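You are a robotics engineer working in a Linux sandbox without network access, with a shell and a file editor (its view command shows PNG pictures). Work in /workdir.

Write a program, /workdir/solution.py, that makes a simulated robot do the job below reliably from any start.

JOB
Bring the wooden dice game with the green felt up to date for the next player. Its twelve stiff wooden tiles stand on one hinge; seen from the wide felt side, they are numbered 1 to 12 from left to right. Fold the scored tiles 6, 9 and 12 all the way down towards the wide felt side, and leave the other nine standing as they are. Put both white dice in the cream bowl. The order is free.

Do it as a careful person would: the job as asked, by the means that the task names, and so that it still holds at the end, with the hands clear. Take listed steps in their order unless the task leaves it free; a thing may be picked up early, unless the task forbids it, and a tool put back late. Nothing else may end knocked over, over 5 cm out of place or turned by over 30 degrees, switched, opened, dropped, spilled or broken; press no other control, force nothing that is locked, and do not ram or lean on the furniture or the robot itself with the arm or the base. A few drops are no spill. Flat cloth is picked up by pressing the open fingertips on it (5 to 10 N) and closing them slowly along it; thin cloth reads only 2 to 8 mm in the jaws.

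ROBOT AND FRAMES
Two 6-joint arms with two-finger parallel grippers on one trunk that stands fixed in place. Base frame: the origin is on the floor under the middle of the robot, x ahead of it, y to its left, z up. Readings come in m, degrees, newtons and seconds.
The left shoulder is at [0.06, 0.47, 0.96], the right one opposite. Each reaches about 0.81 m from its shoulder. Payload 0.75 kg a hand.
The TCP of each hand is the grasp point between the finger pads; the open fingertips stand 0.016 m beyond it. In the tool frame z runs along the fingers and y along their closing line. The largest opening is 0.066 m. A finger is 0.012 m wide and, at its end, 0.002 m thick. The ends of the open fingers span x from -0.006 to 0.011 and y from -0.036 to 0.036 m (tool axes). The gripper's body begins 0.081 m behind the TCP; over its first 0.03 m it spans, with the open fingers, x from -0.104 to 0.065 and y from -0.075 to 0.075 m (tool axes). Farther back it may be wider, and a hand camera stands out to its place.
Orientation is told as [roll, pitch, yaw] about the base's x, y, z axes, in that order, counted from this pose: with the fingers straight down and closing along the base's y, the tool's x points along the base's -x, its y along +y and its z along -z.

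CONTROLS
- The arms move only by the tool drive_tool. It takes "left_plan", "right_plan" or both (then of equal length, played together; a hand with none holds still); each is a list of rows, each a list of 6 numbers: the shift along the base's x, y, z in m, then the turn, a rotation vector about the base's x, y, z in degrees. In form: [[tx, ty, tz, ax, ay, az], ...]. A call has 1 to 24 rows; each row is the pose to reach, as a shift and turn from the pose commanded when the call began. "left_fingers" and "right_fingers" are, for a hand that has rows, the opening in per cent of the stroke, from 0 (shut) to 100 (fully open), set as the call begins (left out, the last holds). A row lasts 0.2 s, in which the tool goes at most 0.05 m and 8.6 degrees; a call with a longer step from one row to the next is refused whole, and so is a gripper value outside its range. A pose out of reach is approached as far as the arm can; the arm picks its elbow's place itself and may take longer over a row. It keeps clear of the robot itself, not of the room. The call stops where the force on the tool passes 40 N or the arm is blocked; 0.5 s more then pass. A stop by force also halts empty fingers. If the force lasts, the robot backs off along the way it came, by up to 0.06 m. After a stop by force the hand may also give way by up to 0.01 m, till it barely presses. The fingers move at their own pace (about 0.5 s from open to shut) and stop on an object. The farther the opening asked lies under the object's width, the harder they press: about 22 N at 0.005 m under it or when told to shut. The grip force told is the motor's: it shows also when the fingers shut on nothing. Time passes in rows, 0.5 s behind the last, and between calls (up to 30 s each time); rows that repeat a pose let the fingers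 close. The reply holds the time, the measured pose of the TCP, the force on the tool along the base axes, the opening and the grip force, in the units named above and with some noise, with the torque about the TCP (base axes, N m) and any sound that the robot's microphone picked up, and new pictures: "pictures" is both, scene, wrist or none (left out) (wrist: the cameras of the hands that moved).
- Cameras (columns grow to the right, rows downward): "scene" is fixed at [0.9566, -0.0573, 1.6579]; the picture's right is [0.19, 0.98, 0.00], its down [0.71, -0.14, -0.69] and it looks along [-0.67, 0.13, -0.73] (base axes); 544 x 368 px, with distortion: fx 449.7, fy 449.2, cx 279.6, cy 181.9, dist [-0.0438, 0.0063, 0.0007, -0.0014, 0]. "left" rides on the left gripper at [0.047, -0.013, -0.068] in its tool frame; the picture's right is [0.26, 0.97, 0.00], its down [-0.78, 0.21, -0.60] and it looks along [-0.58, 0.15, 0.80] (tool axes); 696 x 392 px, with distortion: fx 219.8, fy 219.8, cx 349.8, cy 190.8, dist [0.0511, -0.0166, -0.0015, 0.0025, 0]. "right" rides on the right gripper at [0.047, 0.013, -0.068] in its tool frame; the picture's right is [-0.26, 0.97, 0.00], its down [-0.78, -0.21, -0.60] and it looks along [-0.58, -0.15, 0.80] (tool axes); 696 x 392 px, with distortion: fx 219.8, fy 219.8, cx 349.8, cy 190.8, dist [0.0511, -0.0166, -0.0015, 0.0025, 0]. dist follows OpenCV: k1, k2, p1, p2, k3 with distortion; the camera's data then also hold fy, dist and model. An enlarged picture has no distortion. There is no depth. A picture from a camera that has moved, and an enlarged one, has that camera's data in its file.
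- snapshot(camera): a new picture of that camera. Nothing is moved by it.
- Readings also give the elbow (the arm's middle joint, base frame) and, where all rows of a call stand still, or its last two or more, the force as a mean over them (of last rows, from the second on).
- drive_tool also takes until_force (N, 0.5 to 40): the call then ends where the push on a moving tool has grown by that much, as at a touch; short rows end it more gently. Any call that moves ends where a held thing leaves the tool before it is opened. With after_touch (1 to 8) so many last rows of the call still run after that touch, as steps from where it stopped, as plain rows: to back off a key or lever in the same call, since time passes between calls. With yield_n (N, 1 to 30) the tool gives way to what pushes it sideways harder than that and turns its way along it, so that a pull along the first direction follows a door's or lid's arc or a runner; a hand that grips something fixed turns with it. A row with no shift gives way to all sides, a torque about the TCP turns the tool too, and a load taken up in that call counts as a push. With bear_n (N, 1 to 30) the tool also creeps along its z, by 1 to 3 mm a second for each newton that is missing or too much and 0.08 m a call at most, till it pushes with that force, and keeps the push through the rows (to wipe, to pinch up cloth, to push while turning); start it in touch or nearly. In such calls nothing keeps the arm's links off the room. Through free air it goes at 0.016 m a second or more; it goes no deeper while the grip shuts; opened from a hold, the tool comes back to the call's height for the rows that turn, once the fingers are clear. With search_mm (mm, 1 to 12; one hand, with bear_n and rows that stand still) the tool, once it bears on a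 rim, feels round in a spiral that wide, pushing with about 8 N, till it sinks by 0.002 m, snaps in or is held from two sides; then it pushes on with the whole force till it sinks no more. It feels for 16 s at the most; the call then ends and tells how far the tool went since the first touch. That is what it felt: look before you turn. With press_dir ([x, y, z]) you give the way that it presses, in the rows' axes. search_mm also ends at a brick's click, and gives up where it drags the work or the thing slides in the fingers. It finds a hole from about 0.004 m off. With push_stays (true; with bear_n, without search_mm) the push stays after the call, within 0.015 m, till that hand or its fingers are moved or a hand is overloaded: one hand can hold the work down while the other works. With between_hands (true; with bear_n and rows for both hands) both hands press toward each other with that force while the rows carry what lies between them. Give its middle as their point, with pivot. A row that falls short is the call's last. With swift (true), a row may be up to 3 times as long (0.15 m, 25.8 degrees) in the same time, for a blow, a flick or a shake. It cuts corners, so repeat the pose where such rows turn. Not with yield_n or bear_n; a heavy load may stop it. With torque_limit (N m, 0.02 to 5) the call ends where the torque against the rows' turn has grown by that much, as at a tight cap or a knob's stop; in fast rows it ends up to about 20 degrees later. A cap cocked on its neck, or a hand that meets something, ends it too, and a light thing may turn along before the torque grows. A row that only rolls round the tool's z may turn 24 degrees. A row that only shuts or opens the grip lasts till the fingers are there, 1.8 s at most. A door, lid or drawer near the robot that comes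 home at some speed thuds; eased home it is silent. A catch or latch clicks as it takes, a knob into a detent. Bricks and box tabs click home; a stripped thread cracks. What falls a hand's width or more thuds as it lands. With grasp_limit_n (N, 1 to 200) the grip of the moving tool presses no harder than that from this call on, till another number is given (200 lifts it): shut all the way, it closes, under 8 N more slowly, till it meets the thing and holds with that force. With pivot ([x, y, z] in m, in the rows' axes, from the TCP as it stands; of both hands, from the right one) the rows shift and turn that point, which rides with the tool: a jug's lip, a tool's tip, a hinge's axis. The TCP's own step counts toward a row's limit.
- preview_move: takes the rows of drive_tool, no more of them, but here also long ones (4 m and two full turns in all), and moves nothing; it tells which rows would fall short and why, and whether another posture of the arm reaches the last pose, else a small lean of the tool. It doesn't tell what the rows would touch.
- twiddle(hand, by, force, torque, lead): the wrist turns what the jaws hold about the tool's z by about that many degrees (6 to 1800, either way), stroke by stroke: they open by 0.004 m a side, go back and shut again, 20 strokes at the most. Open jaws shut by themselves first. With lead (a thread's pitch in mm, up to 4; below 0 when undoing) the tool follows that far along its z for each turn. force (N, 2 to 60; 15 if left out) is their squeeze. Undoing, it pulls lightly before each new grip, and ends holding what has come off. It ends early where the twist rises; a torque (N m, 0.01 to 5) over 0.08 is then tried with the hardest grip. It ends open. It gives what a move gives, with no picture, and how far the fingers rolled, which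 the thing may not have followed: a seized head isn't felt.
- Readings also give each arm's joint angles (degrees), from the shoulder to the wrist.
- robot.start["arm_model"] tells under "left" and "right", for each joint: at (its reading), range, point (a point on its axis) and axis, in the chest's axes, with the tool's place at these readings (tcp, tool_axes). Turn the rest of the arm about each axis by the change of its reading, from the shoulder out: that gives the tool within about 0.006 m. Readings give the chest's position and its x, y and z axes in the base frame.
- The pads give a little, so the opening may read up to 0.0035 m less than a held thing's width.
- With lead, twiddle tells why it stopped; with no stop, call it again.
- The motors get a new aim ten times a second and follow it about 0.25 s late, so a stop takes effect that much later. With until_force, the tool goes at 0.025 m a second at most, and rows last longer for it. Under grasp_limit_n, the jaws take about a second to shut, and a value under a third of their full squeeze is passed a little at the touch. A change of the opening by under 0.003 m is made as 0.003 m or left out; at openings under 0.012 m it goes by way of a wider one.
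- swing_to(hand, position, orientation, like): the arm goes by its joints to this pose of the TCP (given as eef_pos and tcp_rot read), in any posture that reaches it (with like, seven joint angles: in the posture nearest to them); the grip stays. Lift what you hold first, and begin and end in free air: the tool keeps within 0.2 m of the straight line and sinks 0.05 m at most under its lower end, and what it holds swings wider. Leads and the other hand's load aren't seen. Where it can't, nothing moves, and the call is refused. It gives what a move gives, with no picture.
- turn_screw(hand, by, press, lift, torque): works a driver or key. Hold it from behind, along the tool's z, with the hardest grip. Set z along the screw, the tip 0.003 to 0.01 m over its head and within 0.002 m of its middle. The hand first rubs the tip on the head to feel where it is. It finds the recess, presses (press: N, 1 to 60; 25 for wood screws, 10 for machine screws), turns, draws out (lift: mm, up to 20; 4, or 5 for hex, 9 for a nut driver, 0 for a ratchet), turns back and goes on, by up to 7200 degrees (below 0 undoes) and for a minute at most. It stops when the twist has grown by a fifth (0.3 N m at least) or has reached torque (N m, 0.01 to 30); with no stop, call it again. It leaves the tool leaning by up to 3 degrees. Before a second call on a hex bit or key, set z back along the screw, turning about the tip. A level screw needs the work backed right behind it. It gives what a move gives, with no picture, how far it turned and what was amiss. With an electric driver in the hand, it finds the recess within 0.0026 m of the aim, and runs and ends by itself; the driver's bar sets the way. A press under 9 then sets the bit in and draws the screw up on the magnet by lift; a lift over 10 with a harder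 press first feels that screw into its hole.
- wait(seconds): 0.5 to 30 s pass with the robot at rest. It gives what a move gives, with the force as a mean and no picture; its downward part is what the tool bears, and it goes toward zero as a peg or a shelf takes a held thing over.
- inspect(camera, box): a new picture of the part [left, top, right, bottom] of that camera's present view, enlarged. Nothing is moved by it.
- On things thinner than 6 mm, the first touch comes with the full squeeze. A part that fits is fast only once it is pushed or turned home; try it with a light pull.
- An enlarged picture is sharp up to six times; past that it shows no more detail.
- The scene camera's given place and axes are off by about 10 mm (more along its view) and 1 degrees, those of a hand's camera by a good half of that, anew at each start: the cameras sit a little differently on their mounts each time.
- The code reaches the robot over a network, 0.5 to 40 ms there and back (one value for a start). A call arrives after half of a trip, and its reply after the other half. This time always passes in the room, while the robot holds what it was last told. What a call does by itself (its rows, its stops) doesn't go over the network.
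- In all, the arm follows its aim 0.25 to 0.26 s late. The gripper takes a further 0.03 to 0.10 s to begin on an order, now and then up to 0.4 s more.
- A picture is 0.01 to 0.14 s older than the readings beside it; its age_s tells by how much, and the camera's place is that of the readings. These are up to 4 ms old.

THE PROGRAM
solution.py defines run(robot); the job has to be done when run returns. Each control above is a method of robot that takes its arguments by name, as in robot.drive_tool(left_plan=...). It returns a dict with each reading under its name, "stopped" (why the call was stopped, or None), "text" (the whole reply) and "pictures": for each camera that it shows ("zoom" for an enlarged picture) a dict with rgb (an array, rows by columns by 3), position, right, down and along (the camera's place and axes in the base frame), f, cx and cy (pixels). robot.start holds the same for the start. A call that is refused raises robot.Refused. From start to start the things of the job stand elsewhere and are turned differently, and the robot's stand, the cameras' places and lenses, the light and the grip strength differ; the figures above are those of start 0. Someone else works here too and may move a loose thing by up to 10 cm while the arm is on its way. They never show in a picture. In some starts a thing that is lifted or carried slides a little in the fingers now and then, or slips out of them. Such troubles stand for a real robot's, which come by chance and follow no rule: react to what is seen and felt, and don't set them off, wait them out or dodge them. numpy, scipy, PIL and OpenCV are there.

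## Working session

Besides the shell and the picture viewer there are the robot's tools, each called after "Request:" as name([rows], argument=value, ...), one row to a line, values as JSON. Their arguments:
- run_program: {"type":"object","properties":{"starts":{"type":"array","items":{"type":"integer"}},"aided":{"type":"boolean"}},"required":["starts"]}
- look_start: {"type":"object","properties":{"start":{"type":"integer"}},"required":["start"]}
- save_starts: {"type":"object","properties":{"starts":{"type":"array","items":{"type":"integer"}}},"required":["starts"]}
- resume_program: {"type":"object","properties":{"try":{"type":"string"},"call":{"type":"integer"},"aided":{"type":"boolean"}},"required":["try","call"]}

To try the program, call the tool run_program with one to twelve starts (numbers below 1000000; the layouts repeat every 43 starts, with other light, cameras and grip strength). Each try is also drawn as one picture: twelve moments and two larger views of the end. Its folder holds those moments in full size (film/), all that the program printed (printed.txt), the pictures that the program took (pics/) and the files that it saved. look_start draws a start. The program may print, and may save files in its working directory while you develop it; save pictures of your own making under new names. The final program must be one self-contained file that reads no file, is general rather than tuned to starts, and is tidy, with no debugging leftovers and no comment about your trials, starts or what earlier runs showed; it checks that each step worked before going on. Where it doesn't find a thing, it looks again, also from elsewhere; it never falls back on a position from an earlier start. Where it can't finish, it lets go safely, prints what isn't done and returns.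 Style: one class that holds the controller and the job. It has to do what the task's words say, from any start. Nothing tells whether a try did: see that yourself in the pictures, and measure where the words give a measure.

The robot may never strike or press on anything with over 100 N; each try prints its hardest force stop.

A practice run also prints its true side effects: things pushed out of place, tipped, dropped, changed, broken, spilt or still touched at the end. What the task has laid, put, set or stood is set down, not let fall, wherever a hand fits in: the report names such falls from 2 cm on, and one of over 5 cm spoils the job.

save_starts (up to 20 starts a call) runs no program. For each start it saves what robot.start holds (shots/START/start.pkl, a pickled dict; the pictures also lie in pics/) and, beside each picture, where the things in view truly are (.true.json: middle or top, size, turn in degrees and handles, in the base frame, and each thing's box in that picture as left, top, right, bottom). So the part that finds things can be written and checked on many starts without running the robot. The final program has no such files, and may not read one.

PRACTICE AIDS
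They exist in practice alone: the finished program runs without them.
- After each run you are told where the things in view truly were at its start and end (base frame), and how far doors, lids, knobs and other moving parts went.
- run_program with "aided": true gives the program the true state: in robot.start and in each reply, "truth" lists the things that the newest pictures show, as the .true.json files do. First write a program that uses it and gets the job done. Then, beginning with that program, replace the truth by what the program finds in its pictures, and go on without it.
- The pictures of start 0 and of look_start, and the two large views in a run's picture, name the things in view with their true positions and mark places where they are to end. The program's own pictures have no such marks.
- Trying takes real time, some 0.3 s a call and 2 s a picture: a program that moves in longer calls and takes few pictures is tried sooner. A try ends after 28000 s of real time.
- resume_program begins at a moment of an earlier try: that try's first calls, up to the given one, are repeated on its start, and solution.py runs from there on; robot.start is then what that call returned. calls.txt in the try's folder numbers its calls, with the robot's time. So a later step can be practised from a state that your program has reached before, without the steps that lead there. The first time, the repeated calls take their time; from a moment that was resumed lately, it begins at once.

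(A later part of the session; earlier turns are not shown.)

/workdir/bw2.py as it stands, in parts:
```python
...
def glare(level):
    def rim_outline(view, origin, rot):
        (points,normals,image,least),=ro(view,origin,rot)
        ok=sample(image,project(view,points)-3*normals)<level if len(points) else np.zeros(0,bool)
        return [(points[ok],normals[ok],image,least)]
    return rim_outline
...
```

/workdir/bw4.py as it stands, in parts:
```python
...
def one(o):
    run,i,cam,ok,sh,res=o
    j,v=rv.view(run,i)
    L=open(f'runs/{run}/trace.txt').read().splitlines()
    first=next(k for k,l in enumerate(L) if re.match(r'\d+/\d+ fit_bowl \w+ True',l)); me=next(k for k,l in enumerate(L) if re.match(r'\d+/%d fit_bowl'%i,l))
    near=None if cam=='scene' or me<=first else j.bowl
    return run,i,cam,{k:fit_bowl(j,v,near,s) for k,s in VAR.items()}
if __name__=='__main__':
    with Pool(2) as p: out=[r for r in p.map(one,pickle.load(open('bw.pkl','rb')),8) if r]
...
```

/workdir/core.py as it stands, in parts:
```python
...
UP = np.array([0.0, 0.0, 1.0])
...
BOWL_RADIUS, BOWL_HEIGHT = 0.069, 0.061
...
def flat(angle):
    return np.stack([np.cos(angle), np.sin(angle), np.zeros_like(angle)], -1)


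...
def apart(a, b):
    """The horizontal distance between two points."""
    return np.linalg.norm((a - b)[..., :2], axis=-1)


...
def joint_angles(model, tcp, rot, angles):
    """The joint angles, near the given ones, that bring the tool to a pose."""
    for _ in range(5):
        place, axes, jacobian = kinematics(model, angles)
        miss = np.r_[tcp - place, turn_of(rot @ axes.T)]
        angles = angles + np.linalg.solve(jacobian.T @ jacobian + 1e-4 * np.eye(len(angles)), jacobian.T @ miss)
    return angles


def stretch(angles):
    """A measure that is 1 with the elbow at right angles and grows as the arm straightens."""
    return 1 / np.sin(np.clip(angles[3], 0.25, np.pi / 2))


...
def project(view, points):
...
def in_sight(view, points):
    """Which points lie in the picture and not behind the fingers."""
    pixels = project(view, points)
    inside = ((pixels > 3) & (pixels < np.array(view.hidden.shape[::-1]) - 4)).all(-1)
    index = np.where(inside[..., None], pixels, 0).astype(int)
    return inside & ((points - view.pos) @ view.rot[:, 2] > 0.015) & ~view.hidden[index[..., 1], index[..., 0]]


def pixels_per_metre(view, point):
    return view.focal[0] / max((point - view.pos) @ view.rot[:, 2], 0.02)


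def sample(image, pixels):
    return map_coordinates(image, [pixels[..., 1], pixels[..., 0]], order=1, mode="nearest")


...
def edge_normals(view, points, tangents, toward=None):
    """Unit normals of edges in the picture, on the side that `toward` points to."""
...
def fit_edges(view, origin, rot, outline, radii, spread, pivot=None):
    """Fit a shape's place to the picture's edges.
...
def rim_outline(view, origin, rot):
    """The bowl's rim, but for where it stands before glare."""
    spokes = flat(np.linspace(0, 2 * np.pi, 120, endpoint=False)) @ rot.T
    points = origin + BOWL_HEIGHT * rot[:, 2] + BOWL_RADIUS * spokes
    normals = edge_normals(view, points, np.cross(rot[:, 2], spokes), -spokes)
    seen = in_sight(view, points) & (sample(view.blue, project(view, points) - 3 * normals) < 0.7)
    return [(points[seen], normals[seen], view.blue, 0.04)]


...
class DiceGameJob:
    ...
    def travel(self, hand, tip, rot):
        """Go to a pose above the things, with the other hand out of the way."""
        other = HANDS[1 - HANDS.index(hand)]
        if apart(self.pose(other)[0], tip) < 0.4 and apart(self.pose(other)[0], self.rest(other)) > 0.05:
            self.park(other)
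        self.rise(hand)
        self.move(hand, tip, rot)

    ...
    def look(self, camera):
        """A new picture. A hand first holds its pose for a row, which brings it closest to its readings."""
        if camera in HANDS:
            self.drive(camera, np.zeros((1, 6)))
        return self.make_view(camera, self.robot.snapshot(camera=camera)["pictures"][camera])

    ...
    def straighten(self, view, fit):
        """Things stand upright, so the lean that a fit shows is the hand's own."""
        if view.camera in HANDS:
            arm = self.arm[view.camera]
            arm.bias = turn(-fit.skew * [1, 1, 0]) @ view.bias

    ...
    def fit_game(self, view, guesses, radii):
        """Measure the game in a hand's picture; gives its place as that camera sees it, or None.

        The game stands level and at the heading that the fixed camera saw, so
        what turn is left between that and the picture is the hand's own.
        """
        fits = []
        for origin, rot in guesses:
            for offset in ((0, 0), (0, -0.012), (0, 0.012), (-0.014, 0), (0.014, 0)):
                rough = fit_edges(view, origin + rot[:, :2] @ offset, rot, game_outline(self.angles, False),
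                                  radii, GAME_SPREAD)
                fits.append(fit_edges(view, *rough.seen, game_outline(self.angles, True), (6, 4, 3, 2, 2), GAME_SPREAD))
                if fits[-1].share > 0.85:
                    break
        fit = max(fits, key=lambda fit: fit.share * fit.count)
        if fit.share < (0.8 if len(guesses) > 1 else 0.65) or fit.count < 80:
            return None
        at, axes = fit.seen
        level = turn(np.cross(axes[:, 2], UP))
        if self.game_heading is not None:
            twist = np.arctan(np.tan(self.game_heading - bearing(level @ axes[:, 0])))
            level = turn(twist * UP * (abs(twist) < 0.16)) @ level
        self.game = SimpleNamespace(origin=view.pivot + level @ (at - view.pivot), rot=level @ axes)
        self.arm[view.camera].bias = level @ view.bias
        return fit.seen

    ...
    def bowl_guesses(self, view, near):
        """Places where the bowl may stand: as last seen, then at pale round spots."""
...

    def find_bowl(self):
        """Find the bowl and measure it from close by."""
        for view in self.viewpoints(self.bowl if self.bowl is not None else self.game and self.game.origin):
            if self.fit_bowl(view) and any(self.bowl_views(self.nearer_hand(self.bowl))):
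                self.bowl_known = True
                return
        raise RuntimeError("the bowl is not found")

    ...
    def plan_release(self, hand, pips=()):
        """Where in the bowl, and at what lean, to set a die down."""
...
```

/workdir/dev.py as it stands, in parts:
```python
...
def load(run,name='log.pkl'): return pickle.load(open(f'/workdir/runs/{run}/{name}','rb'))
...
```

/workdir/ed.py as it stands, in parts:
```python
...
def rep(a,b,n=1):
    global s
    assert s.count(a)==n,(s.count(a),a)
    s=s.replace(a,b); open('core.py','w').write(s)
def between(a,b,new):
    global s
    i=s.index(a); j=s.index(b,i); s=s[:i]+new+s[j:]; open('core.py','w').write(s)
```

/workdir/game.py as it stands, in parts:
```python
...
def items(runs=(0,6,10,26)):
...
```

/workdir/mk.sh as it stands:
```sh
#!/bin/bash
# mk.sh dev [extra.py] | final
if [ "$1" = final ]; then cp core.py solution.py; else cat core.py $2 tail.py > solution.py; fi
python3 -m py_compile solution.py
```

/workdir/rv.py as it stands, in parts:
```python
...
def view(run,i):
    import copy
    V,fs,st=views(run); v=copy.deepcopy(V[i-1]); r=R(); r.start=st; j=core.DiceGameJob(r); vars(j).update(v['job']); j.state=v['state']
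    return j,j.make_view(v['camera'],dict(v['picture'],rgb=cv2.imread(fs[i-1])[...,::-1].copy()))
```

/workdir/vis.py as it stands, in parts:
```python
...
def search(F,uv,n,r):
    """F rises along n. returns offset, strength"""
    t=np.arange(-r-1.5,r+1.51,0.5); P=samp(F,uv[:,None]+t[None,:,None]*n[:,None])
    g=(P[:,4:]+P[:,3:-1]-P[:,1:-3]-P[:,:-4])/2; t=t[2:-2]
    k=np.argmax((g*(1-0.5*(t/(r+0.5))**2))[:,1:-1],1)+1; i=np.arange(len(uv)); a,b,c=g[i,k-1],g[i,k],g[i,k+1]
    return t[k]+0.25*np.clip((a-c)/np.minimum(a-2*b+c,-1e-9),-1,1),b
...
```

```bash
cd /workdir; cat > bw5.py <<'E'
import pickle,sys,rv,core,numpy as np,re
from core import *
from multiprocessing import Pool
def rim(out):
    def f(view, origin, rot):
        spokes = flat(np.linspace(0, 2 * np.pi, 120, endpoint=False)) @ rot.T
        points = origin + BOWL_HEIGHT * rot[:, 2] + BOWL_RADIUS * spokes
        normals = edge_normals(view, points, np.cross(rot[:, 2], spokes), -spokes)
        px=project(view, points)
        far=out*view.focal[0]/np.maximum((points-view.pos)@view.rot[:,2],0.02)
        seen = in_sight(view, points) & (np.minimum(sample(view.blue, px - 3 * normals),sample(view.blue, px - (3+far[:,None]) * normals)) < 0.7)
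        return [(points[seen], normals[seen], view.blue, 0.04)]
    return f
B=(7,5,3,2,1.5); R=(7,7,7,5,3,2,1.5); W=(10,10,7,5,3,2,1.5)
VAR={'base':(0,[B]),'8':(0.008,[B]),'8rep':(0.008,[R]),'8w':(0.008,[R,W]),'12w':(0.012,[R,W])}
def fit_bowl(self,view,near,out,sets):
    best=0; core.rim_outline=rim(out)
    for guess in self.bowl_guesses(view, near):
        scale = pixels_per_metre(view, guess + BOWL_HEIGHT * UP) / 1000
        for s in sets:
            fit = fit_edges(view, guess, np.eye(3), core.rim_outline,[max(3, int(scale * mm)) for mm in s],[0.02, 0.02, 0.005, 1e-6, 0.025, 0.025, 1e-6])
            share, count = (0.8, 48) if near is None else (0.7 if apart(fit.origin, near) < 0.012 else 0.8, 30)
            if fit.share > share and fit.count >= count and abs(fit.origin[2] - self.counter) < 0.025:
                return True,float(round(fit.share,2)),fit.count,np.round(fit.origin,4).tolist(),np.round(np.degrees(fit.skew[:2]),1).tolist()
            best=max(best,float(round(fit.share,2)))
    return False,best
def one(o):
    run,i,cam,ok,sh,res=o
    j,v=rv.view(run,i)
    L=open(f'runs/{run}/trace.txt').read().splitlines()
    first=next(k for k,l in enumerate(L) if re.match(r'\d+/\d+ fit_bowl \w+ True',l)); me=next(k for k,l in enumerate(L) if re.match(r'\d+/%d fit_bowl'%i,l))
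    near=None if cam=='scene' or me<=first else j.bowl
    return run,i,cam,{k:fit_bowl(j,v,near,*s) for k,s in VAR.items()}
if __name__=='__main__':
    with Pool(2) as p: out=[r for r in p.map(one,pickle.load(open('bw.pkl','rb')),8) if r]
    pickle.dump(out,open('bw4.pkl','wb'))
    print(len(out),{k:sum(r[3][k][0] for r in out) for k in VAR})
    for k in VAR: print(k,np.percentile([r[3][k][1] for r in out if r[3][k][0] and r[2]!='scene'],[0,1,2,5,10,50]))
    for r in out:
        oks=[x[0] for x in r[3].values()]
        P=np.array([x[3] for x in r[3].values() if x[0]])
        if len(set(oks))>1 or all(oks) and np.ptp(P,axis=0).max()>0.003:
            print(r[:3]); [print('    ',k,x) for k,x in r[3].items()]
    print([(r[:3],r[3]['8w'][1]) for r in out if not r[3]['8w'][0]])
E
time ./py bw5.py
```

```text
369 {'base': 342, '8': 344, '8rep': 344, '8w': 344, '12w': 344}
base [0.78   0.81   0.8396 0.87   0.89   0.98  ]
8 [0.77 0.79 0.83 0.87 0.89 0.98]
8rep [0.77 0.79 0.82 0.87 0.89 0.98]
8w [0.77 0.79 0.81 0.86 0.89 0.98]
12w [0.77 0.8  0.81 0.86 0.89 0.98]
('018_start15', 5, 'scene')
     base (True, 1.0, 111, [0.5493, 0.0167, 0.9308], [-0.6, 0.1])
     8 (True, 1.0, 113, [0.5501, 0.0164, 0.9258], [-0.4, -0.1])
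     8rep (True, 1.0, 113, [0.5501, 0.0164, 0.9258], [-0.4, -0.1])
     8w (True, 1.0, 113, [0.5501, 0.0164, 0.9258], [-0.4, -0.1])
     12w (True, 1.0, 115, [0.5503, 0.0168, 0.9259], [-0.5, -0.1])
('018_start19', 55, 'right')
     base (True, 0.87, 54, [0.4468, 0.0665, 0.92], [-1.6, 0.7])
     8 (True, 0.87, 54, [0.4468, 0.0665, 0.92], [-1.6, 0.7])
     8rep (True, 1.0, 60, [0.4462, 0.0631, 0.9191], [-0.1, 0.6])
     8w (True, 1.0, 60, [0.4462, 0.0631, 0.9191], [-0.1, 0.6])
     12w (True, 1.0, 60, [0.4462, 0.0631, 0.9191], [-0.1, 0.6])
('020_start46', 6, 'right')
     base (True, 0.9, 88, [0.536, -0.0341, 0.9168], [-0.7, -0.7])
     8 (True, 0.88, 95, [0.5354, -0.0335, 0.9172], [-1.1, -0.9])
     8rep (True, 1.0, 104, [0.5319, -0.0345, 0.9162], [-0.7, -2.4])
     8w (True, 1.0, 104, [0.5319, -0.0345, 0.9162], [-0.7, -2.4])
     12w (True, 1.0, 104, [0.5319, -0.0345, 0.9162], [-0.7, -2.4])
('020_start62', 6, 'right')
     base (True, 1.0, 51, [0.442, 0.0539, 0.9336], [-0.4, 0.7])
     8 (True, 1.0, 52, [0.4429, 0.0579, 0.9285], [-0.2, 0.2])
     8rep (True, 1.0, 52, [0.4429, 0.0579, 0.9285], [-0.2, 0.2])
     8w (True, 1.0, 52, [0.4429, 0.0579, 0.9285], [-0.2, 0.2])
     12w (True, 1.0, 52, [0.4429, 0.0579, 0.9285], [-0.2, 0.2])
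('022_start103', 5, 'scene')
     base (True, 0.98, 117, [0.5923, 0.2542, 0.9211], [-0.3, 0.6])
     8 (True, 0.98, 117, [0.5905, 0.2548, 0.9257], [-0.4, 0.4])
     8rep (True, 0.98, 117, [0.5905, 0.2548, 0.9257], [-0.4, 0.4])
     8w (True, 0.98, 117, [0.5905, 0.2548, 0.9257], [-0.4, 0.4])
     12w (True, 0.98, 117, [0.5905, 0.2548, 0.9257], [-0.4, 0.4])
('022_start104', 6, 'right')
     base (True, 1.0, 101, [0.5438, -0.0154, 0.919], [0.7, -0.3])
     8 (True, 1.0, 101, [0.5438, -0.0154, 0.919], [0.7, -0.3])
     8rep (True, 0.83, 85, [0.5449, -0.0129, 0.9201], [-0.3, 0.1])
     8w (True, 0.83, 85, [0.5449, -0.0129, 0.9201], [-0.3, 0.1])
     12w (True, 0.89, 91, [0.545, -0.0121, 0.92], [-0.6, 0.1])
('022_start113', 5, 'scene')
     base (True, 0.82, 67, [0.6007, 0.1132, 0.9106], [0.4, 0.8])
     8 (True, 0.81, 74, [0.5964, 0.1154, 0.9151], [0.3, 0.4])
     8rep (True, 0.81, 74, [0.5964, 0.1154, 0.9151], [0.3, 0.4])
     8w (True, 0.81, 74, [0.5964, 0.1154, 0.9151], [0.3, 0.4])
     12w (True, 0.81, 71, [0.5961, 0.1151, 0.9151], [0.3, 0.4])
('022_start87', 6, 'right')
     base (True, 0.89, 83, [0.4723, -0.0322, 0.9226], [-0.9, -0.2])
     8 (True, 0.86, 82, [0.4738, -0.0326, 0.9225], [-0.6, 0.4])
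     8rep (True, 1.0, 90, [0.4705, -0.0349, 0.9223], [0.2, -0.8])
     8w (True, 1.0, 90, [0.4705, -0.0349, 0.9223], [0.2, -0.8])
     12w (True, 1.0, 90, [0.4705, -0.0349, 0.9223], [0.2, -0.8])
('022_start88', 19, 'left')
     base (True, 0.91, 88, [0.5901, 0.007, 0.9071], [0.5, 0.6])
     8 (True, 0.91, 88, [0.5901, 0.007, 0.9071], [0.5, 0.6])
     8rep (True, 0.91, 88, [0.5901, 0.007, 0.9071], [0.5, 0.6])
     8w (True, 0.82, 76, [0.5907, 0.0033, 0.9067], [1.6, 0.1])
     12w (True, 0.82, 75, [0.5907, 0.0033, 0.9066], [1.6, 0.1])
('022_start88', 21, 'left')
     base (True, 0.84, 62, [0.5907, 0.0063, 0.9068], [-0.3, 0.2])
     8 (True, 0.83, 62, [0.5907, 0.0063, 0.9068], [-0.3, 0.2])
     8rep (True, 0.79, 57, [0.5914, 0.0028, 0.906], [0.4, -1.1])
     8w (True, 0.79, 57, [0.5914, 0.0028, 0.906], [0.4, -1.1])
     12w (True, 0.78, 57, [0.5914, 0.0028, 0.906], [0.4, -1.1])
('022_start96', 5, 'scene')
     base (True, 0.83, 100, [0.4479, -0.0176, 0.929], [-0.8, 0.7])
     8 (True, 0.83, 100, [0.4496, -0.0133, 0.924], [-1.2, 0.8])
     8rep (True, 0.83, 100, [0.4496, -0.0133, 0.924], [-1.2, 0.8])
     8w (True, 0.83, 100, [0.4496, -0.0133, 0.924], [-1.2, 0.8])
     12w (True, 0.83, 100, [0.4496, -0.0133, 0.924], [-1.2, 0.8])
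('023_start136', 5, 'scene')
     base (True, 0.93, 112, [0.4407, 0.1238, 0.9308], [-1.3, 1.3])
     8 (True, 0.93, 112, [0.4382, 0.1201, 0.9348], [-1.0, 1.1])
     8rep (True, 0.93, 112, [0.4382, 0.1201, 0.9348], [-1.0, 1.1])
     8w (True, 0.93, 112, [0.4382, 0.1201, 0.9348], [-1.0, 1.1])
     12w (True, 0.93, 112, [0.4382, 0.1201, 0.9348], [-1.0, 1.1])
('023_start147', 28, 'left')
     base (False, 0.59)
     8 (True, 0.97, 70, [0.547, -0.0039, 0.9178], [-3.3, 4.8])
     8rep (True, 0.96, 69, [0.5472, -0.0038, 0.9179], [-3.4, 5.0])
     8w (True, 0.96, 69, [0.5472, -0.0038, 0.9179], [-3.4, 5.0])
     12w (True, 0.96, 69, [0.5472, -0.0038, 0.9179], [-3.4, 5.0])
('023_start147', 32, 'left')
     base (False, 0.68)
     8 (True, 0.96, 72, [0.5504, 0.0001, 0.9173], [-3.7, 4.5])
     8rep (True, 0.96, 74, [0.5505, 0.0001, 0.9174], [-3.7, 4.6])
     8w (True, 0.96, 74, [0.5505, 0.0001, 0.9174], [-3.7, 4.6])
     12w (True, 0.96, 74, [0.5505, 0.0001, 0.9174], [-3.7, 4.6])
('023_start147', 46, 'left')
     base (True, 0.84, 65, [0.5384, -0.0056, 0.9183], [-2.6, 2.5])
     8 (True, 0.92, 73, [0.5425, -0.0052, 0.9179], [-3.1, 3.6])
     8rep (True, 0.92, 73, [0.5425, -0.0052, 0.9179], [-3.1, 3.6])
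     8w (True, 0.92, 73, [0.5425, -0.0052, 0.9179], [-3.1, 3.6])
     12w (True, 0.92, 73, [0.5425, -0.0052, 0.9179], [-3.1, 3.6])
[(('020_start62', 5, 'scene'), 0.55), (('021_start62', 5, 'scene'), 0.55), (('022_start113', 6, 'right'), 0.4), (('022_start113', 7, 'right'), 1.0), (('022_start113', 9, 'right'), 0.48), (('022_start113', 10, 'right'), 0.48), (('022_start113', 11, 'right'), 0.41), (('022_start88', 6, 'right'), 0.55), (('022_start88', 7, 'right'), 0.39), (('022_start98', 29, 'right'), 1.0), (('023_start131', 5, 'scene'), 0.77), (('023_start131', 6, 'right'), 0.35), (('023_start131', 7, 'right'), 0.54), (('023_start133', 5, 'scene'), 0.59), (('023_start133', 6, 'right'), 0.43), (('023_start140', 5, 'scene'), 0.53), (('023_start140', 6, 'right'), 0.51), (('023_start140', 7, 'right'), 0.2), (('023_start140', 8, 'right'), 0.2), (('023_start140', 9, 'right'), 0.45), (('023_start140', 10, 'right'), 0.46), (('023_start147', 30, 'left'), 0.63), (('023_start147', 34, 'left'), 0.65), (('023_start147', 36, 'left'), 0.71), (('023_start147', 38, 'left'), 1.0)]
real	1m7.433s
user	2m7.145s
sys	0m3.157s
```

```bash
cd /workdir; cat > sk.py <<'E'
import glob,re,numpy as np
rows=[]
for d in sorted(glob.glob('runs/018_*')+glob.glob('runs/02[23]_*')):
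    L=open(d+'/trace.txt').read().splitlines(); last=None; state=0
    for i,l in enumerate(L):
        if 'die_ou fit' in l: last=l
        if '>> put_in_bowl' in l: state=1; die=last
        if state and re.search(r'fit_bowl (left|right)',l):
            state=0
            if 'True' in l:
                g=lambda s:eval(re.search(r'skew (\[.*?\])',s)[1])[:2]
                rows.append(g(die)+g(L[i-1]))
R=np.array(rows); print(len(R)); print('rim skew rms',np.sqrt((R[:,2:]**2).sum(1).mean()),'after',np.sqrt(((R[:,2:]-R[:,:2])**2).sum(1).mean()))
print(R[np.argsort(-np.linalg.norm(R[:,:2],axis=1))[:10]]); print(R[np.argsort(-np.linalg.norm(R[:,2:],axis=1))[:8]])
E
./py sk.py
```

```text
68
rim skew rms 0.8005512806442674 after 0.9
[[ 1.7 -1.8  1.5 -1.8]
 [-1.3 -1.8  0.4 -0.6]
 [-1.4 -1.  -0.4  0.1]
 [ 0.6 -1.4  0.5  0. ]
 [ 0.4 -1.   0.1  0.2]
 [-0.2 -1.  -0.8  0.2]
 [-0.8 -0.6 -0.2  0.4]
 [-0.  -1.   0.6 -0.2]
 [ 0.3 -0.8  0.6  0.1]
 [ 0.8 -0.2  0.4  0.3]]
[[ 1.7 -1.8  1.5 -1.8]
 [ 0.6  0.2  1.5 -1.1]
 [-0.2 -0.2 -1.6  0.1]
 [ 0.5  0.  -0.8  1. ]
 [ 0.4  0.1  1.1 -0.6]
 [ 0.1  0.2 -0.7  1. ]
 [-0.1 -0.7 -0.2 -1.2]
 [ 0.4 -0.1 -1.1 -0.5]]
```

```bash
cd /workdir; cat > /tmp/e.py <<'E'
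from ed import *
rep('''    """The bowl's rim, but for where it stands before glare."""''','''    """The bowl's rim, but for where it stands before a broad glare."""''')
rep('''    seen = in_sight(view, points) & (sample(view.blue, project(view, points) - 3 * normals) < 0.7)
''','''    beyond = [sample(view.blue, project(view, points) - step * normals)
              for step in (3, 3 + 0.008 * pixels_per_metre(view, points.mean(0)))]
    seen = in_sight(view, points) & (np.minimum(*beyond) < 0.7)
''')
between('''        for guess in self.bowl_guesses(view, near):''','''    def find_bowl(self):''','''        fits = []
        for guess in self.bowl_guesses(view, near):
            scale = pixels_per_metre(view, guess + BOWL_HEIGHT * UP) / 1000
            for searches in ((7, 5, 3, 2, 1.5), (10, 10, 7, 7, 5, 3, 2, 1.5)):
                fit = fit_edges(view, guess, np.eye(3), rim_outline, [max(3, int(scale * mm)) for mm in searches],
                                [0.02, 0.02, 0.005, 1e-6, 0.025, 0.025, 1e-6])
                share, count = (0.8, 48) if near is None else (0.7 if apart(fit.origin, near) < 0.012 else 0.8, 30)
                if fit.share > share and fit.count >= count and abs(fit.origin[2] - self.counter) < 0.025:
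                    fits.append(fit)
            if any(fit.share > 0.92 for fit in fits):
                break
        if fits:
            fit = max(fits, key=lambda fit: fit.share * fit.count)
            self.bowl = fit.origin
            self.straighten(view, fit)
        return bool(fits)

''')
E
cat ed.py; ./py /tmp/e.py; sed -n '/def fit_bowl/,/def find_bowl/p' core.py
cat > bw6.py <<'E'
import pickle,sys,rv,core,core_v6,numpy as np,re,time
from core import *
from multiprocessing import Pool
def one(o):
    run,i,cam,ok,sh,res=o
    L=open(f'runs/{run}/trace.txt').read().splitlines()
    first=next(k for k,l in enumerate(L) if re.match(r'\d+/\d+ fit_bowl \w+ True',l)); me=next(k for k,l in enumerate(L) if re.match(r'\d+/%d fit_bowl'%i,l))
    out=[]
    for M in (core_v6,core):
        j,v=rv.view(run,i); j.__class__=M.DiceGameJob
        near=None if cam=='scene' or me<=first else j.bowl
        S=[]; j.straighten=lambda v,f:S.append(f); t=time.process_time()
        ok=j.fit_bowl(v,near); t=time.process_time()-t
        out.append((True,float(round(S[0].share,2)),S[0].count,np.round(S[0].origin,4).tolist(),np.round(np.degrees(S[0].skew[:2]),1).tolist(),round(t,2)) if ok else (False,round(t,2)))
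    return run,i,cam,out
if __name__=='__main__':
    with Pool(2) as p: out=[r for r in p.map(one,pickle.load(open('bw.pkl','rb')),8) if r]
    for k in (0,1): print(sum(r[3][k][0] for r in out),np.percentile([r[3][k][1] for r in out if r[3][k][0] and r[2]!='scene'],[0,1,2,5,10,50]),np.percentile([r[3][k][-1] for r in out],[50,90,100]))
    for r in out:
        a,b=r[3]
        if a[0]!=b[0] or a[0] and np.abs(np.subtract(a[3],b[3])).max()>(0.003 if r[2]!='scene' else 0.008): print(r[:3],'\n   ',a,'\n   ',b)
E
./py bw6.py
```

```text
s=open('core.py').read()
def rep(a,b,n=1):
    global s
    assert s.count(a)==n,(s.count(a),a)
    s=s.replace(a,b); open('core.py','w').write(s)
def between(a,b,new):
    global s
    i=s.index(a); j=s.index(b,i); s=s[:i]+new+s[j:]; open('core.py','w').write(s)
    def fit_bowl(self, view, near=None):
        """Find the bowl by its rim; tells whether the picture shows it."""
        fits = []
        for guess in self.bowl_guesses(view, near):
            scale = pixels_per_metre(view, guess + BOWL_HEIGHT * UP) / 1000
            for searches in ((7, 5, 3, 2, 1.5), (10, 10, 7, 7, 5, 3, 2, 1.5)):
                fit = fit_edges(view, guess, np.eye(3), rim_outline, [max(3, int(scale * mm)) for mm in searches],
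                                [0.02, 0.02, 0.005, 1e-6, 0.025, 0.025, 1e-6])
                share, count = (0.8, 48) if near is None else (0.7 if apart(fit.origin, near) < 0.012 else 0.8, 30)
                if fit.share > share and fit.count >= count and abs(fit.origin[2] - self.counter) < 0.025:
                    fits.append(fit)
            if any(fit.share > 0.92 for fit in fits):
                break
        if fits:
            fit = max(fits, key=lambda fit: fit.share * fit.count)
            self.bowl = fit.origin
            self.straighten(view, fit)
        return bool(fits)

    def find_bowl(self):
342 [0.78   0.81   0.8396 0.87   0.89   0.98  ] [0.01 0.14 0.32]
344 [0.78 0.82 0.84 0.88 0.89 0.98] [0.04 0.37 0.49]
('018_start19', 55, 'right') 
    (True, 0.87, 54, [0.4468, 0.0665, 0.92], [-1.6, 0.7], 0.01) 
    (True, 1.0, 60, [0.4462, 0.0631, 0.9191], [-0.1, 0.6], 0.03)
('020_start46', 6, 'right') 
    (True, 0.9, 88, [0.536, -0.0341, 0.9168], [-0.7, -0.7], 0.01) 
    (True, 1.0, 104, [0.5319, -0.0345, 0.9162], [-0.7, -2.4], 0.04)
('020_start62', 6, 'right') 
    (True, 1.0, 51, [0.442, 0.0539, 0.9336], [-0.4, 0.7], 0.1) 
    (True, 1.0, 52, [0.4429, 0.0579, 0.9285], [-0.2, 0.2], 0.13)
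('023_start131', 38, 'left') 
    (True, 0.83, 58, [0.5803, 0.0132, 0.9085], [-0.1, -0.1], 0.01) 
    (True, 0.86, 61, [0.5813, 0.0098, 0.9071], [0.5, -1.3], 0.43)
('023_start147', 28, 'left') 
    (False, 0.17) 
    (True, 0.97, 70, [0.547, -0.0039, 0.9178], [-3.3, 4.8], 0.2)
('023_start147', 32, 'left') 
    (False, 0.18) 
    (True, 0.95, 73, [0.5505, 0.0002, 0.9174], [-3.7, 4.6], 0.28)
('023_start147', 46, 'left') 
    (True, 0.84, 65, [0.5384, -0.0056, 0.9183], [-2.6, 2.5], 0.15) 
    (True, 0.92, 73, [0.5432, -0.0057, 0.9184], [-2.9, 4.0], 0.04)
```

```bash
cd /workdir; cat > /tmp/e.py <<'E'
from ed import *
rep('''        for _ in range(5):
            if plan.cost > 80:
                break
            self.travel(hand, plan.path[0], plan.rot)
            view, before = self.look(hand), self.bowl
            if not self.fit_bowl(view, before):
                if not self.fit_bowl(self.look("scene")):
                    break
                plan = self.plan_release(hand)
                continue
''','''        for back in (0, 0.015, 0.03, 0, 0.045):
            if plan.cost > 80:
                break
            self.travel(hand, plan.path[0] - back * plan.rot[:, 2], plan.rot)
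            view, before = self.look(hand), self.bowl
            if not self.fit_bowl(view, before):
                if not self.fit_bowl(self.look("scene")):
                    break
                if apart(self.bowl, before) < 0.025:
                    self.bowl = before
                plan = self.plan_release(hand)
                continue
''')
E
./py /tmp/e.py; cp core.py core_v7.py; ./mk.sh dev; cat sm.py
```

```text
"""one-line summaries of traces: sm.py 008"""
import sys,glob,re,numpy as np
for d in sorted(glob.glob(f'runs/{sys.argv[1]}_*'),key=lambda d:int(d.split('start')[1])):
    L=open(d+'/trace.txt').read().splitlines()
    g=lambda p:[l for l in L if re.search(p,l)]
    F=[np.linalg.norm(eval(l.split(' F ')[1])) for l in g(' move ')]
    sh=lambda p:' '.join(l.split('sh ')[1][1:4] for l in g(p))
    last=[];
    for i,l in enumerate(L):
        if '>> set_down' in l:
            c=[x for x in L[:i] if 'cheapest' in x][-1]; last.append(re.search(r'\((\w)\w+ cost (\S+) gap (\S+) tilt (\S+)',c).groups())
    print(d[5:],L[-1].split()[0],'Fmax %.0f'%max(F),'fing',sh('finger fit'),'set',['/'.join(x) for x in last],'cnt',[l.split('count_in_bowl ')[1] for l in g(' count_in_bowl')],'views',len(g('>> view_tile')),'push',[l.split()[-1] for l in g('>> push_tile')],'failfit b%d g%d d%d'%(len(g('fit_bowl [lr].*False')),len(g('fit_game False')),len(g('fit_die .*False'))),'reads',len(g('read_tiles')))
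    for l in g('!!|STOPPED')[:8]: print('     ',l[:130])
```

Request:
run_program(starts=[147,174,185,188,191,192,193,194,196,198,200,201])

```text
start 147: the program ran to its end; ended at 206 s after 187 calls; force stops 0; side effects: none; picture: runs/024_start147/film.png
truly, at the start (base frame, m): number twelve tile middle [0.473, -0.149, 0.967], turned to -0.0 degrees (shut 0.0, open 120.0); number nine tile middle [0.473, -0.227, 0.967], turned to -0.0 degrees (shut 0.0, open 120.0); number six tile middle [0.473, -0.305, 0.967], turned to -0.0 degrees (shut 0.0, open 120.0); dice middle [0.4, 0.037, 0.928], turned -36.0 degrees; bowl middle [0.545, -0.014, 0.951], turned 68.0 degrees; dice middle [0.515, 0.112, 0.928], turned -160.0 degrees; number ten tile middle [0.473, -0.201, 0.967], turned to -0.0 degrees (shut 0.0, open 120.0); number eight tile middle [0.473, -0.253, 0.967], turned to -0.0 degrees (shut 0.0, open 120.0); number eleven tile middle [0.473, -0.175, 0.967], turned to -0.0 degrees (shut 0.0, open 120.0); number seven tile middle [0.473, -0.279, 0.967], turned to -0.0 degrees (shut 0.0, open 120.0); number five tile middle [0.473, -0.331, 0.967], turned to -0.0 degrees (shut 0.0, open 120.0); number four tile middle [0.473, -0.357, 0.967], turned to -0.0 degrees (shut 0.0, open 120.0); number three tile middle [0.473, -0.383, 0.967], turned to -0.0 degrees (shut 0.0, open 120.0); number two tile middle [0.473, -0.409, 0.967], turned to -0.0 degrees (shut 0.0, open 120.0); number one tile middle [0.473, -0.435, 0.967], turned to -0.0 degrees (shut 0.0, open 120.0); dice game middle [0.55, -0.292, 0.937], turned 90.0 degrees
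truly, at the end (base frame, m): number twelve tile middle [0.5, -0.149, 0.944], turned to 120.0 degrees (shut 0.0, open 120.0); number nine tile middle [0.5, -0.227, 0.944], turned to 120.0 degrees (shut 0.0, open 120.0); number six tile middle [0.5, -0.305, 0.944], turned to 120.0 degrees (shut 0.0, open 120.0); dice middle [0.548, -0.002, 0.935], turned -39.0 degrees; bowl middle [0.537, -0.006, 0.951], turned 64.0 degrees; dice middle [0.524, -0.018, 0.935], turned -116.0 degrees; number one tile middle [0.473, -0.435, 0.967], turned to -0.0 degrees (shut 0.0, open 120.0); number two tile middle [0.473, -0.409, 0.967], turned to -0.0 degrees (shut 0.0, open 120.0); number three tile middle [0.473, -0.383, 0.967], turned to -0.0 degrees (shut 0.0, open 120.0); number four tile middle [0.473, -0.357, 0.967], turned to -0.0 degrees (shut 0.0, open 120.0); number five tile middle [0.473, -0.331, 0.967], turned to -0.0 degrees (shut 0.0, open 120.0); number seven tile middle [0.473, -0.279, 0.967], turned to -0.0 degrees (shut 0.0, open 120.0); number eight tile middle [0.473, -0.253, 0.967], turned to -0.0 degrees (shut 0.0, open 120.0); number ten tile middle [0.473, -0.201, 0.967], turned to -0.0 degrees (shut 0.0, open 120.0); dice game middle [0.55, -0.292, 0.937], turned 90.0 degrees; number eleven tile middle [0.473, -0.175, 0.967], turned to -0.0 degrees (shut 0.0, open 120.0)
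truly, parts that move: number twelve tile turns from 0 (shut) to 120 (open) degrees: -0 at the start, -0 to 120 on the way, 120 at the end; number nine tile turns from 0 (shut) to 120 (open) degrees: -0 at the start, -0 to 120 on the way, 120 at the end; number six tile turns from 0 (shut) to 120 (open) degrees: -0 at the start, -0 to 120 on the way, 120 at the end; number ten tile turns from 0 (shut) to 120 (open) degrees: -0 at the start, -0 to -0 on the way, -0 at the end; number eight tile turns from 0 (shut) to 120 (open) degrees: -0 at the start, -0 to -0 on the way, -0 at the end; number eleven tile turns from 0 (shut) to 120 (open) degrees: -0 at the start, -0 to -0 on the way, -0 at the end; number seven tile turns from 0 (shut) to 120 (open) degrees: -0 at the start, -0 to -0 on the way, -0 at the end; number five tile turns from 0 (shut) to 120 (open) degrees: -0 at the start, -0 to -0 on the way, -0 at the end
Trouble: the die is not where it was seen
Done.

start 174: the program ran to its end; ended at 205 s after 177 calls; force stops 0; side effects: none; picture: runs/024_start174/film.png
truly, at the start (base frame, m): number twelve tile middle [0.487, -0.14, 0.967], turned to -0.0 degrees (shut 0.0, open 120.0); number nine tile middle [0.487, -0.218, 0.967], turned to -0.0 degrees (shut 0.0, open 120.0); number six tile middle [0.487, -0.296, 0.967], turned to -0.0 degrees (shut 0.0, open 120.0); dice middle [0.386, 0.036, 0.928], turned -167.0 degrees; bowl middle [0.584, -0.003, 0.951], turned -128.0 degrees; dice middle [0.542, 0.175, 0.928], turned 165.0 degrees; number seven tile middle [0.487, -0.27, 0.967], turned to -0.0 degrees (shut 0.0, open 120.0); number eight tile middle [0.487, -0.244, 0.967], turned to -0.0 degrees (shut 0.0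, open 120.0); number five tile middle [0.487, -0.322, 0.967], turned to -0.0 degrees (shut 0.0, open 120.0); number four tile middle [0.487, -0.348, 0.967], turned to -0.0 degrees (shut 0.0, open 120.0); number ten tile middle [0.487, -0.192, 0.967], turned to -0.0 degrees (shut 0.0, open 120.0); number three tile middle [0.487, -0.374, 0.967], turned to -0.0 degrees (shut 0.0, open 120.0); number eleven tile middle [0.487, -0.166, 0.967], turned to -0.0 degrees (shut 0.0, open 120.0); number two tile middle [0.487, -0.4, 0.967], turned to -0.0 degrees (shut 0.0, open 120.0); number one tile middle [0.487, -0.426, 0.967], turned to -0.0 degrees (shut 0.0, open 120.0); dice game middle [0.564, -0.283, 0.937], turned 90.0 degrees
truly, at the end (base frame, m): number twelve tile middle [0.514, -0.14, 0.944], turned to 120.0 degrees (shut 0.0, open 120.0); number nine tile middle [0.514, -0.218, 0.944], turned to 120.0 degrees (shut 0.0, open 120.0); number six tile middle [0.514, -0.296, 0.944], turned to 120.0 degrees (shut 0.0, open 120.0); dice middle [0.575, 0.014, 0.935], turned -125.0 degrees; bowl middle [0.572, 0.006, 0.951], turned -127.0 degrees; dice middle [0.586, -0.008, 0.935], turned 117.0 degrees; number one tile middle [0.487, -0.426, 0.967], turned to -0.0 degrees (shut 0.0, open 120.0); number two tile middle [0.487, -0.4, 0.967], turned to -0.0 degrees (shut 0.0, open 120.0); number three tile middle [0.487, -0.374, 0.967], turned to -0.0 degrees (shut 0.0, open 120.0); number four tile middle [0.487, -0.348, 0.967], turned to -0.0 degrees (shut 0.0, open 120.0); number five tile middle [0.487, -0.322, 0.967], turned to -0.0 degrees (shut 0.0, open 120.0); number seven tile middle [0.487, -0.27, 0.967], turned to -0.0 degrees (shut 0.0, open 120.0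); number eight tile middle [0.487, -0.244, 0.967], turned to -0.0 degrees (shut 0.0, open 120.0); number ten tile middle [0.487, -0.192, 0.967], turned to -0.0 degrees (shut 0.0, open 120.0); dice game middle [0.564, -0.283, 0.937], turned 90.0 degrees; number eleven tile middle [0.487, -0.166, 0.967], turned to -0.0 degrees (shut 0.0, open 120.0)
truly, parts that move: number twelve tile turns from 0 (shut) to 120 (open) degrees: -0 at the start, -0 to 120 on the way, 120 at the end; number nine tile turns from 0 (shut) to 120 (open) degrees: -0 at the start, -0 to 120 on the way, 120 at the end; number six tile turns from 0 (shut) to 120 (open) degrees: -0 at the start, -0 to 120 on the way, 120 at the end; number seven tile turns from 0 (shut) to 120 (open) degrees: -0 at the start, -0 to -0 on the way, -0 at the end; number eight tile turns from 0 (shut) to 120 (open) degrees: -0 at the start, -0 to -0 on the way, -0 at the end; number five tile turns from 0 (shut) to 120 (open) degrees: -0 at the start, -0 to -0 on the way, -0 at the end; number four tile turns from 0 (shut) to 120 (open) degrees: -0 at the start, -0 to -0 on the way, -0 at the end; number ten tile turns from 0 (shut) to 120 (open) degrees: -0 at the start, -0 to -0 on the way, -0 at the end
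Done.

start 185: the program ran to its end; ended at 225 s after 201 calls; force stops 0; side effects: none; picture: runs/024_start185/film.png
truly, at the start (base frame, m): number twelve tile middle [0.423, -0.214, 0.967], turned to -0.0 degrees (shut 0.0, open 120.0); number nine tile middle [0.423, -0.292, 0.967], turned to -0.0 degrees (shut 0.0, open 120.0); number six tile middle [0.423, -0.37, 0.967], turned to -0.0 degrees (shut 0.0, open 120.0); dice middle [0.291, -0.245, 0.928], turned -63.0 degrees; bowl middle [0.574, 0.03, 0.951], turned -97.0 degrees; dice middle [0.291, 0.135, 0.928], turned 21.0 degrees; number seven tile middle [0.423, -0.344, 0.967], turned to -0.0 degrees (shut 0.0, open 120.0); number eight tile middle [0.423, -0.318, 0.967], turned to -0.0 degrees (shut 0.0, open 120.0); number five tile middle [0.423, -0.396, 0.967], turned to -0.0 degrees (shut 0.0, open 120.0); number four tile middle [0.423, -0.422, 0.967], turned to -0.0 degrees (shut 0.0, open 120.0); number ten tile middle [0.423, -0.266, 0.967], turned to -0.0 degrees (shut 0.0, open 120.0); number three tile middle [0.423, -0.448, 0.967], turned to -0.0 degrees (shut 0.0, open 120.0); number eleven tile middle [0.423, -0.24, 0.967], turned to -0.0 degrees (shut 0.0, open 120.0); number two tile middle [0.423, -0.474, 0.967], turned to -0.0 degrees (shut 0.0, open 120.0); number one tile middle [0.423, -0.5, 0.967], turned to -0.0 degrees (shut 0.0, open 120.0); dice game middle [0.5, -0.357, 0.937], turned 90.0 degrees
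truly, at the end (base frame, m): number twelve tile middle [0.45, -0.214, 0.944], turned to 120.0 degrees (shut 0.0, open 120.0); number nine tile middle [0.45, -0.292, 0.944], turned to 120.0 degrees (shut 0.0, open 120.0); number six tile middle [0.45, -0.37, 0.944], turned to 120.0 degrees (shut 0.0, open 120.0); dice middle [0.576, 0.038, 0.935], turned -44.0 degrees; bowl middle [0.564, 0.025, 0.951], turned -98.0 degrees; dice middle [0.57, 0.001, 0.937], turned 62.0 degrees; number two tile middle [0.423, -0.474, 0.967], turned to -0.0 degrees (shut 0.0, open 120.0); number three tile middle [0.423, -0.448, 0.967], turned to -0.0 degrees (shut 0.0, open 120.0); number one tile middle [0.423, -0.5, 0.967], turned to -0.0 degrees (shut 0.0, open 120.0); number four tile middle [0.423, -0.422, 0.967], turned to -0.0 degrees (shut 0.0, open 120.0); number five tile middle [0.423, -0.396, 0.967], turned to -0.0 degrees (shut 0.0, open 120.0); number seven tile middle [0.423, -0.344, 0.967], turned to -0.0 degrees (shut 0.0, open 120.0); number eight tile middle [0.423, -0.318, 0.967], turned to -0.0 degrees (shut 0.0, open 120.0); number ten tile middle [0.423, -0.266, 0.967], turned to -0.0 degrees (shut 0.0, open 120.0); number eleven tile middle [0.423, -0.24, 0.967], turned to -0.0 degrees (shut 0.0, open 120.0); dice game middle [0.5, -0.357, 0.937], turned 90.0 degrees
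truly, parts that move: number twelve tile turns from 0 (shut) to 120 (open) degrees: -0 at the start, -0 to 120 on the way, 120 at the end; number nine tile turns from 0 (shut) to 120 (open) degrees: -0 at the start, -0 to 120 on the way, 120 at the end; number six tile turns from 0 (shut) to 120 (open) degrees: -0 at the start, -0 to 120 on the way, 120 at the end; number seven tile turns from 0 (shut) to 120 (open) degrees: -0 at the start, -0 to -0 on the way, -0 at the end; number eight tile turns from 0 (shut) to 120 (open) degrees: -0 at the start, -0 to -0 on the way, -0 at the end; number five tile turns from 0 (shut) to 120 (open) degrees: -0 at the start, -0 to -0 on the way, -0 at the end; number four tile turns from 0 (shut) to 120 (open) degrees: -0 at the start, -0 to -0 on the way, -0 at the end; number ten tile turns from 0 (shut) to 120 (open) degrees: -0 at the start, -0 to -0 on the way, -0 at the end
Done.

start 188: the program ran to its end; ended at 198 s after 181 calls; force stops 0; side effects: none; picture: runs/024_start188/film.png
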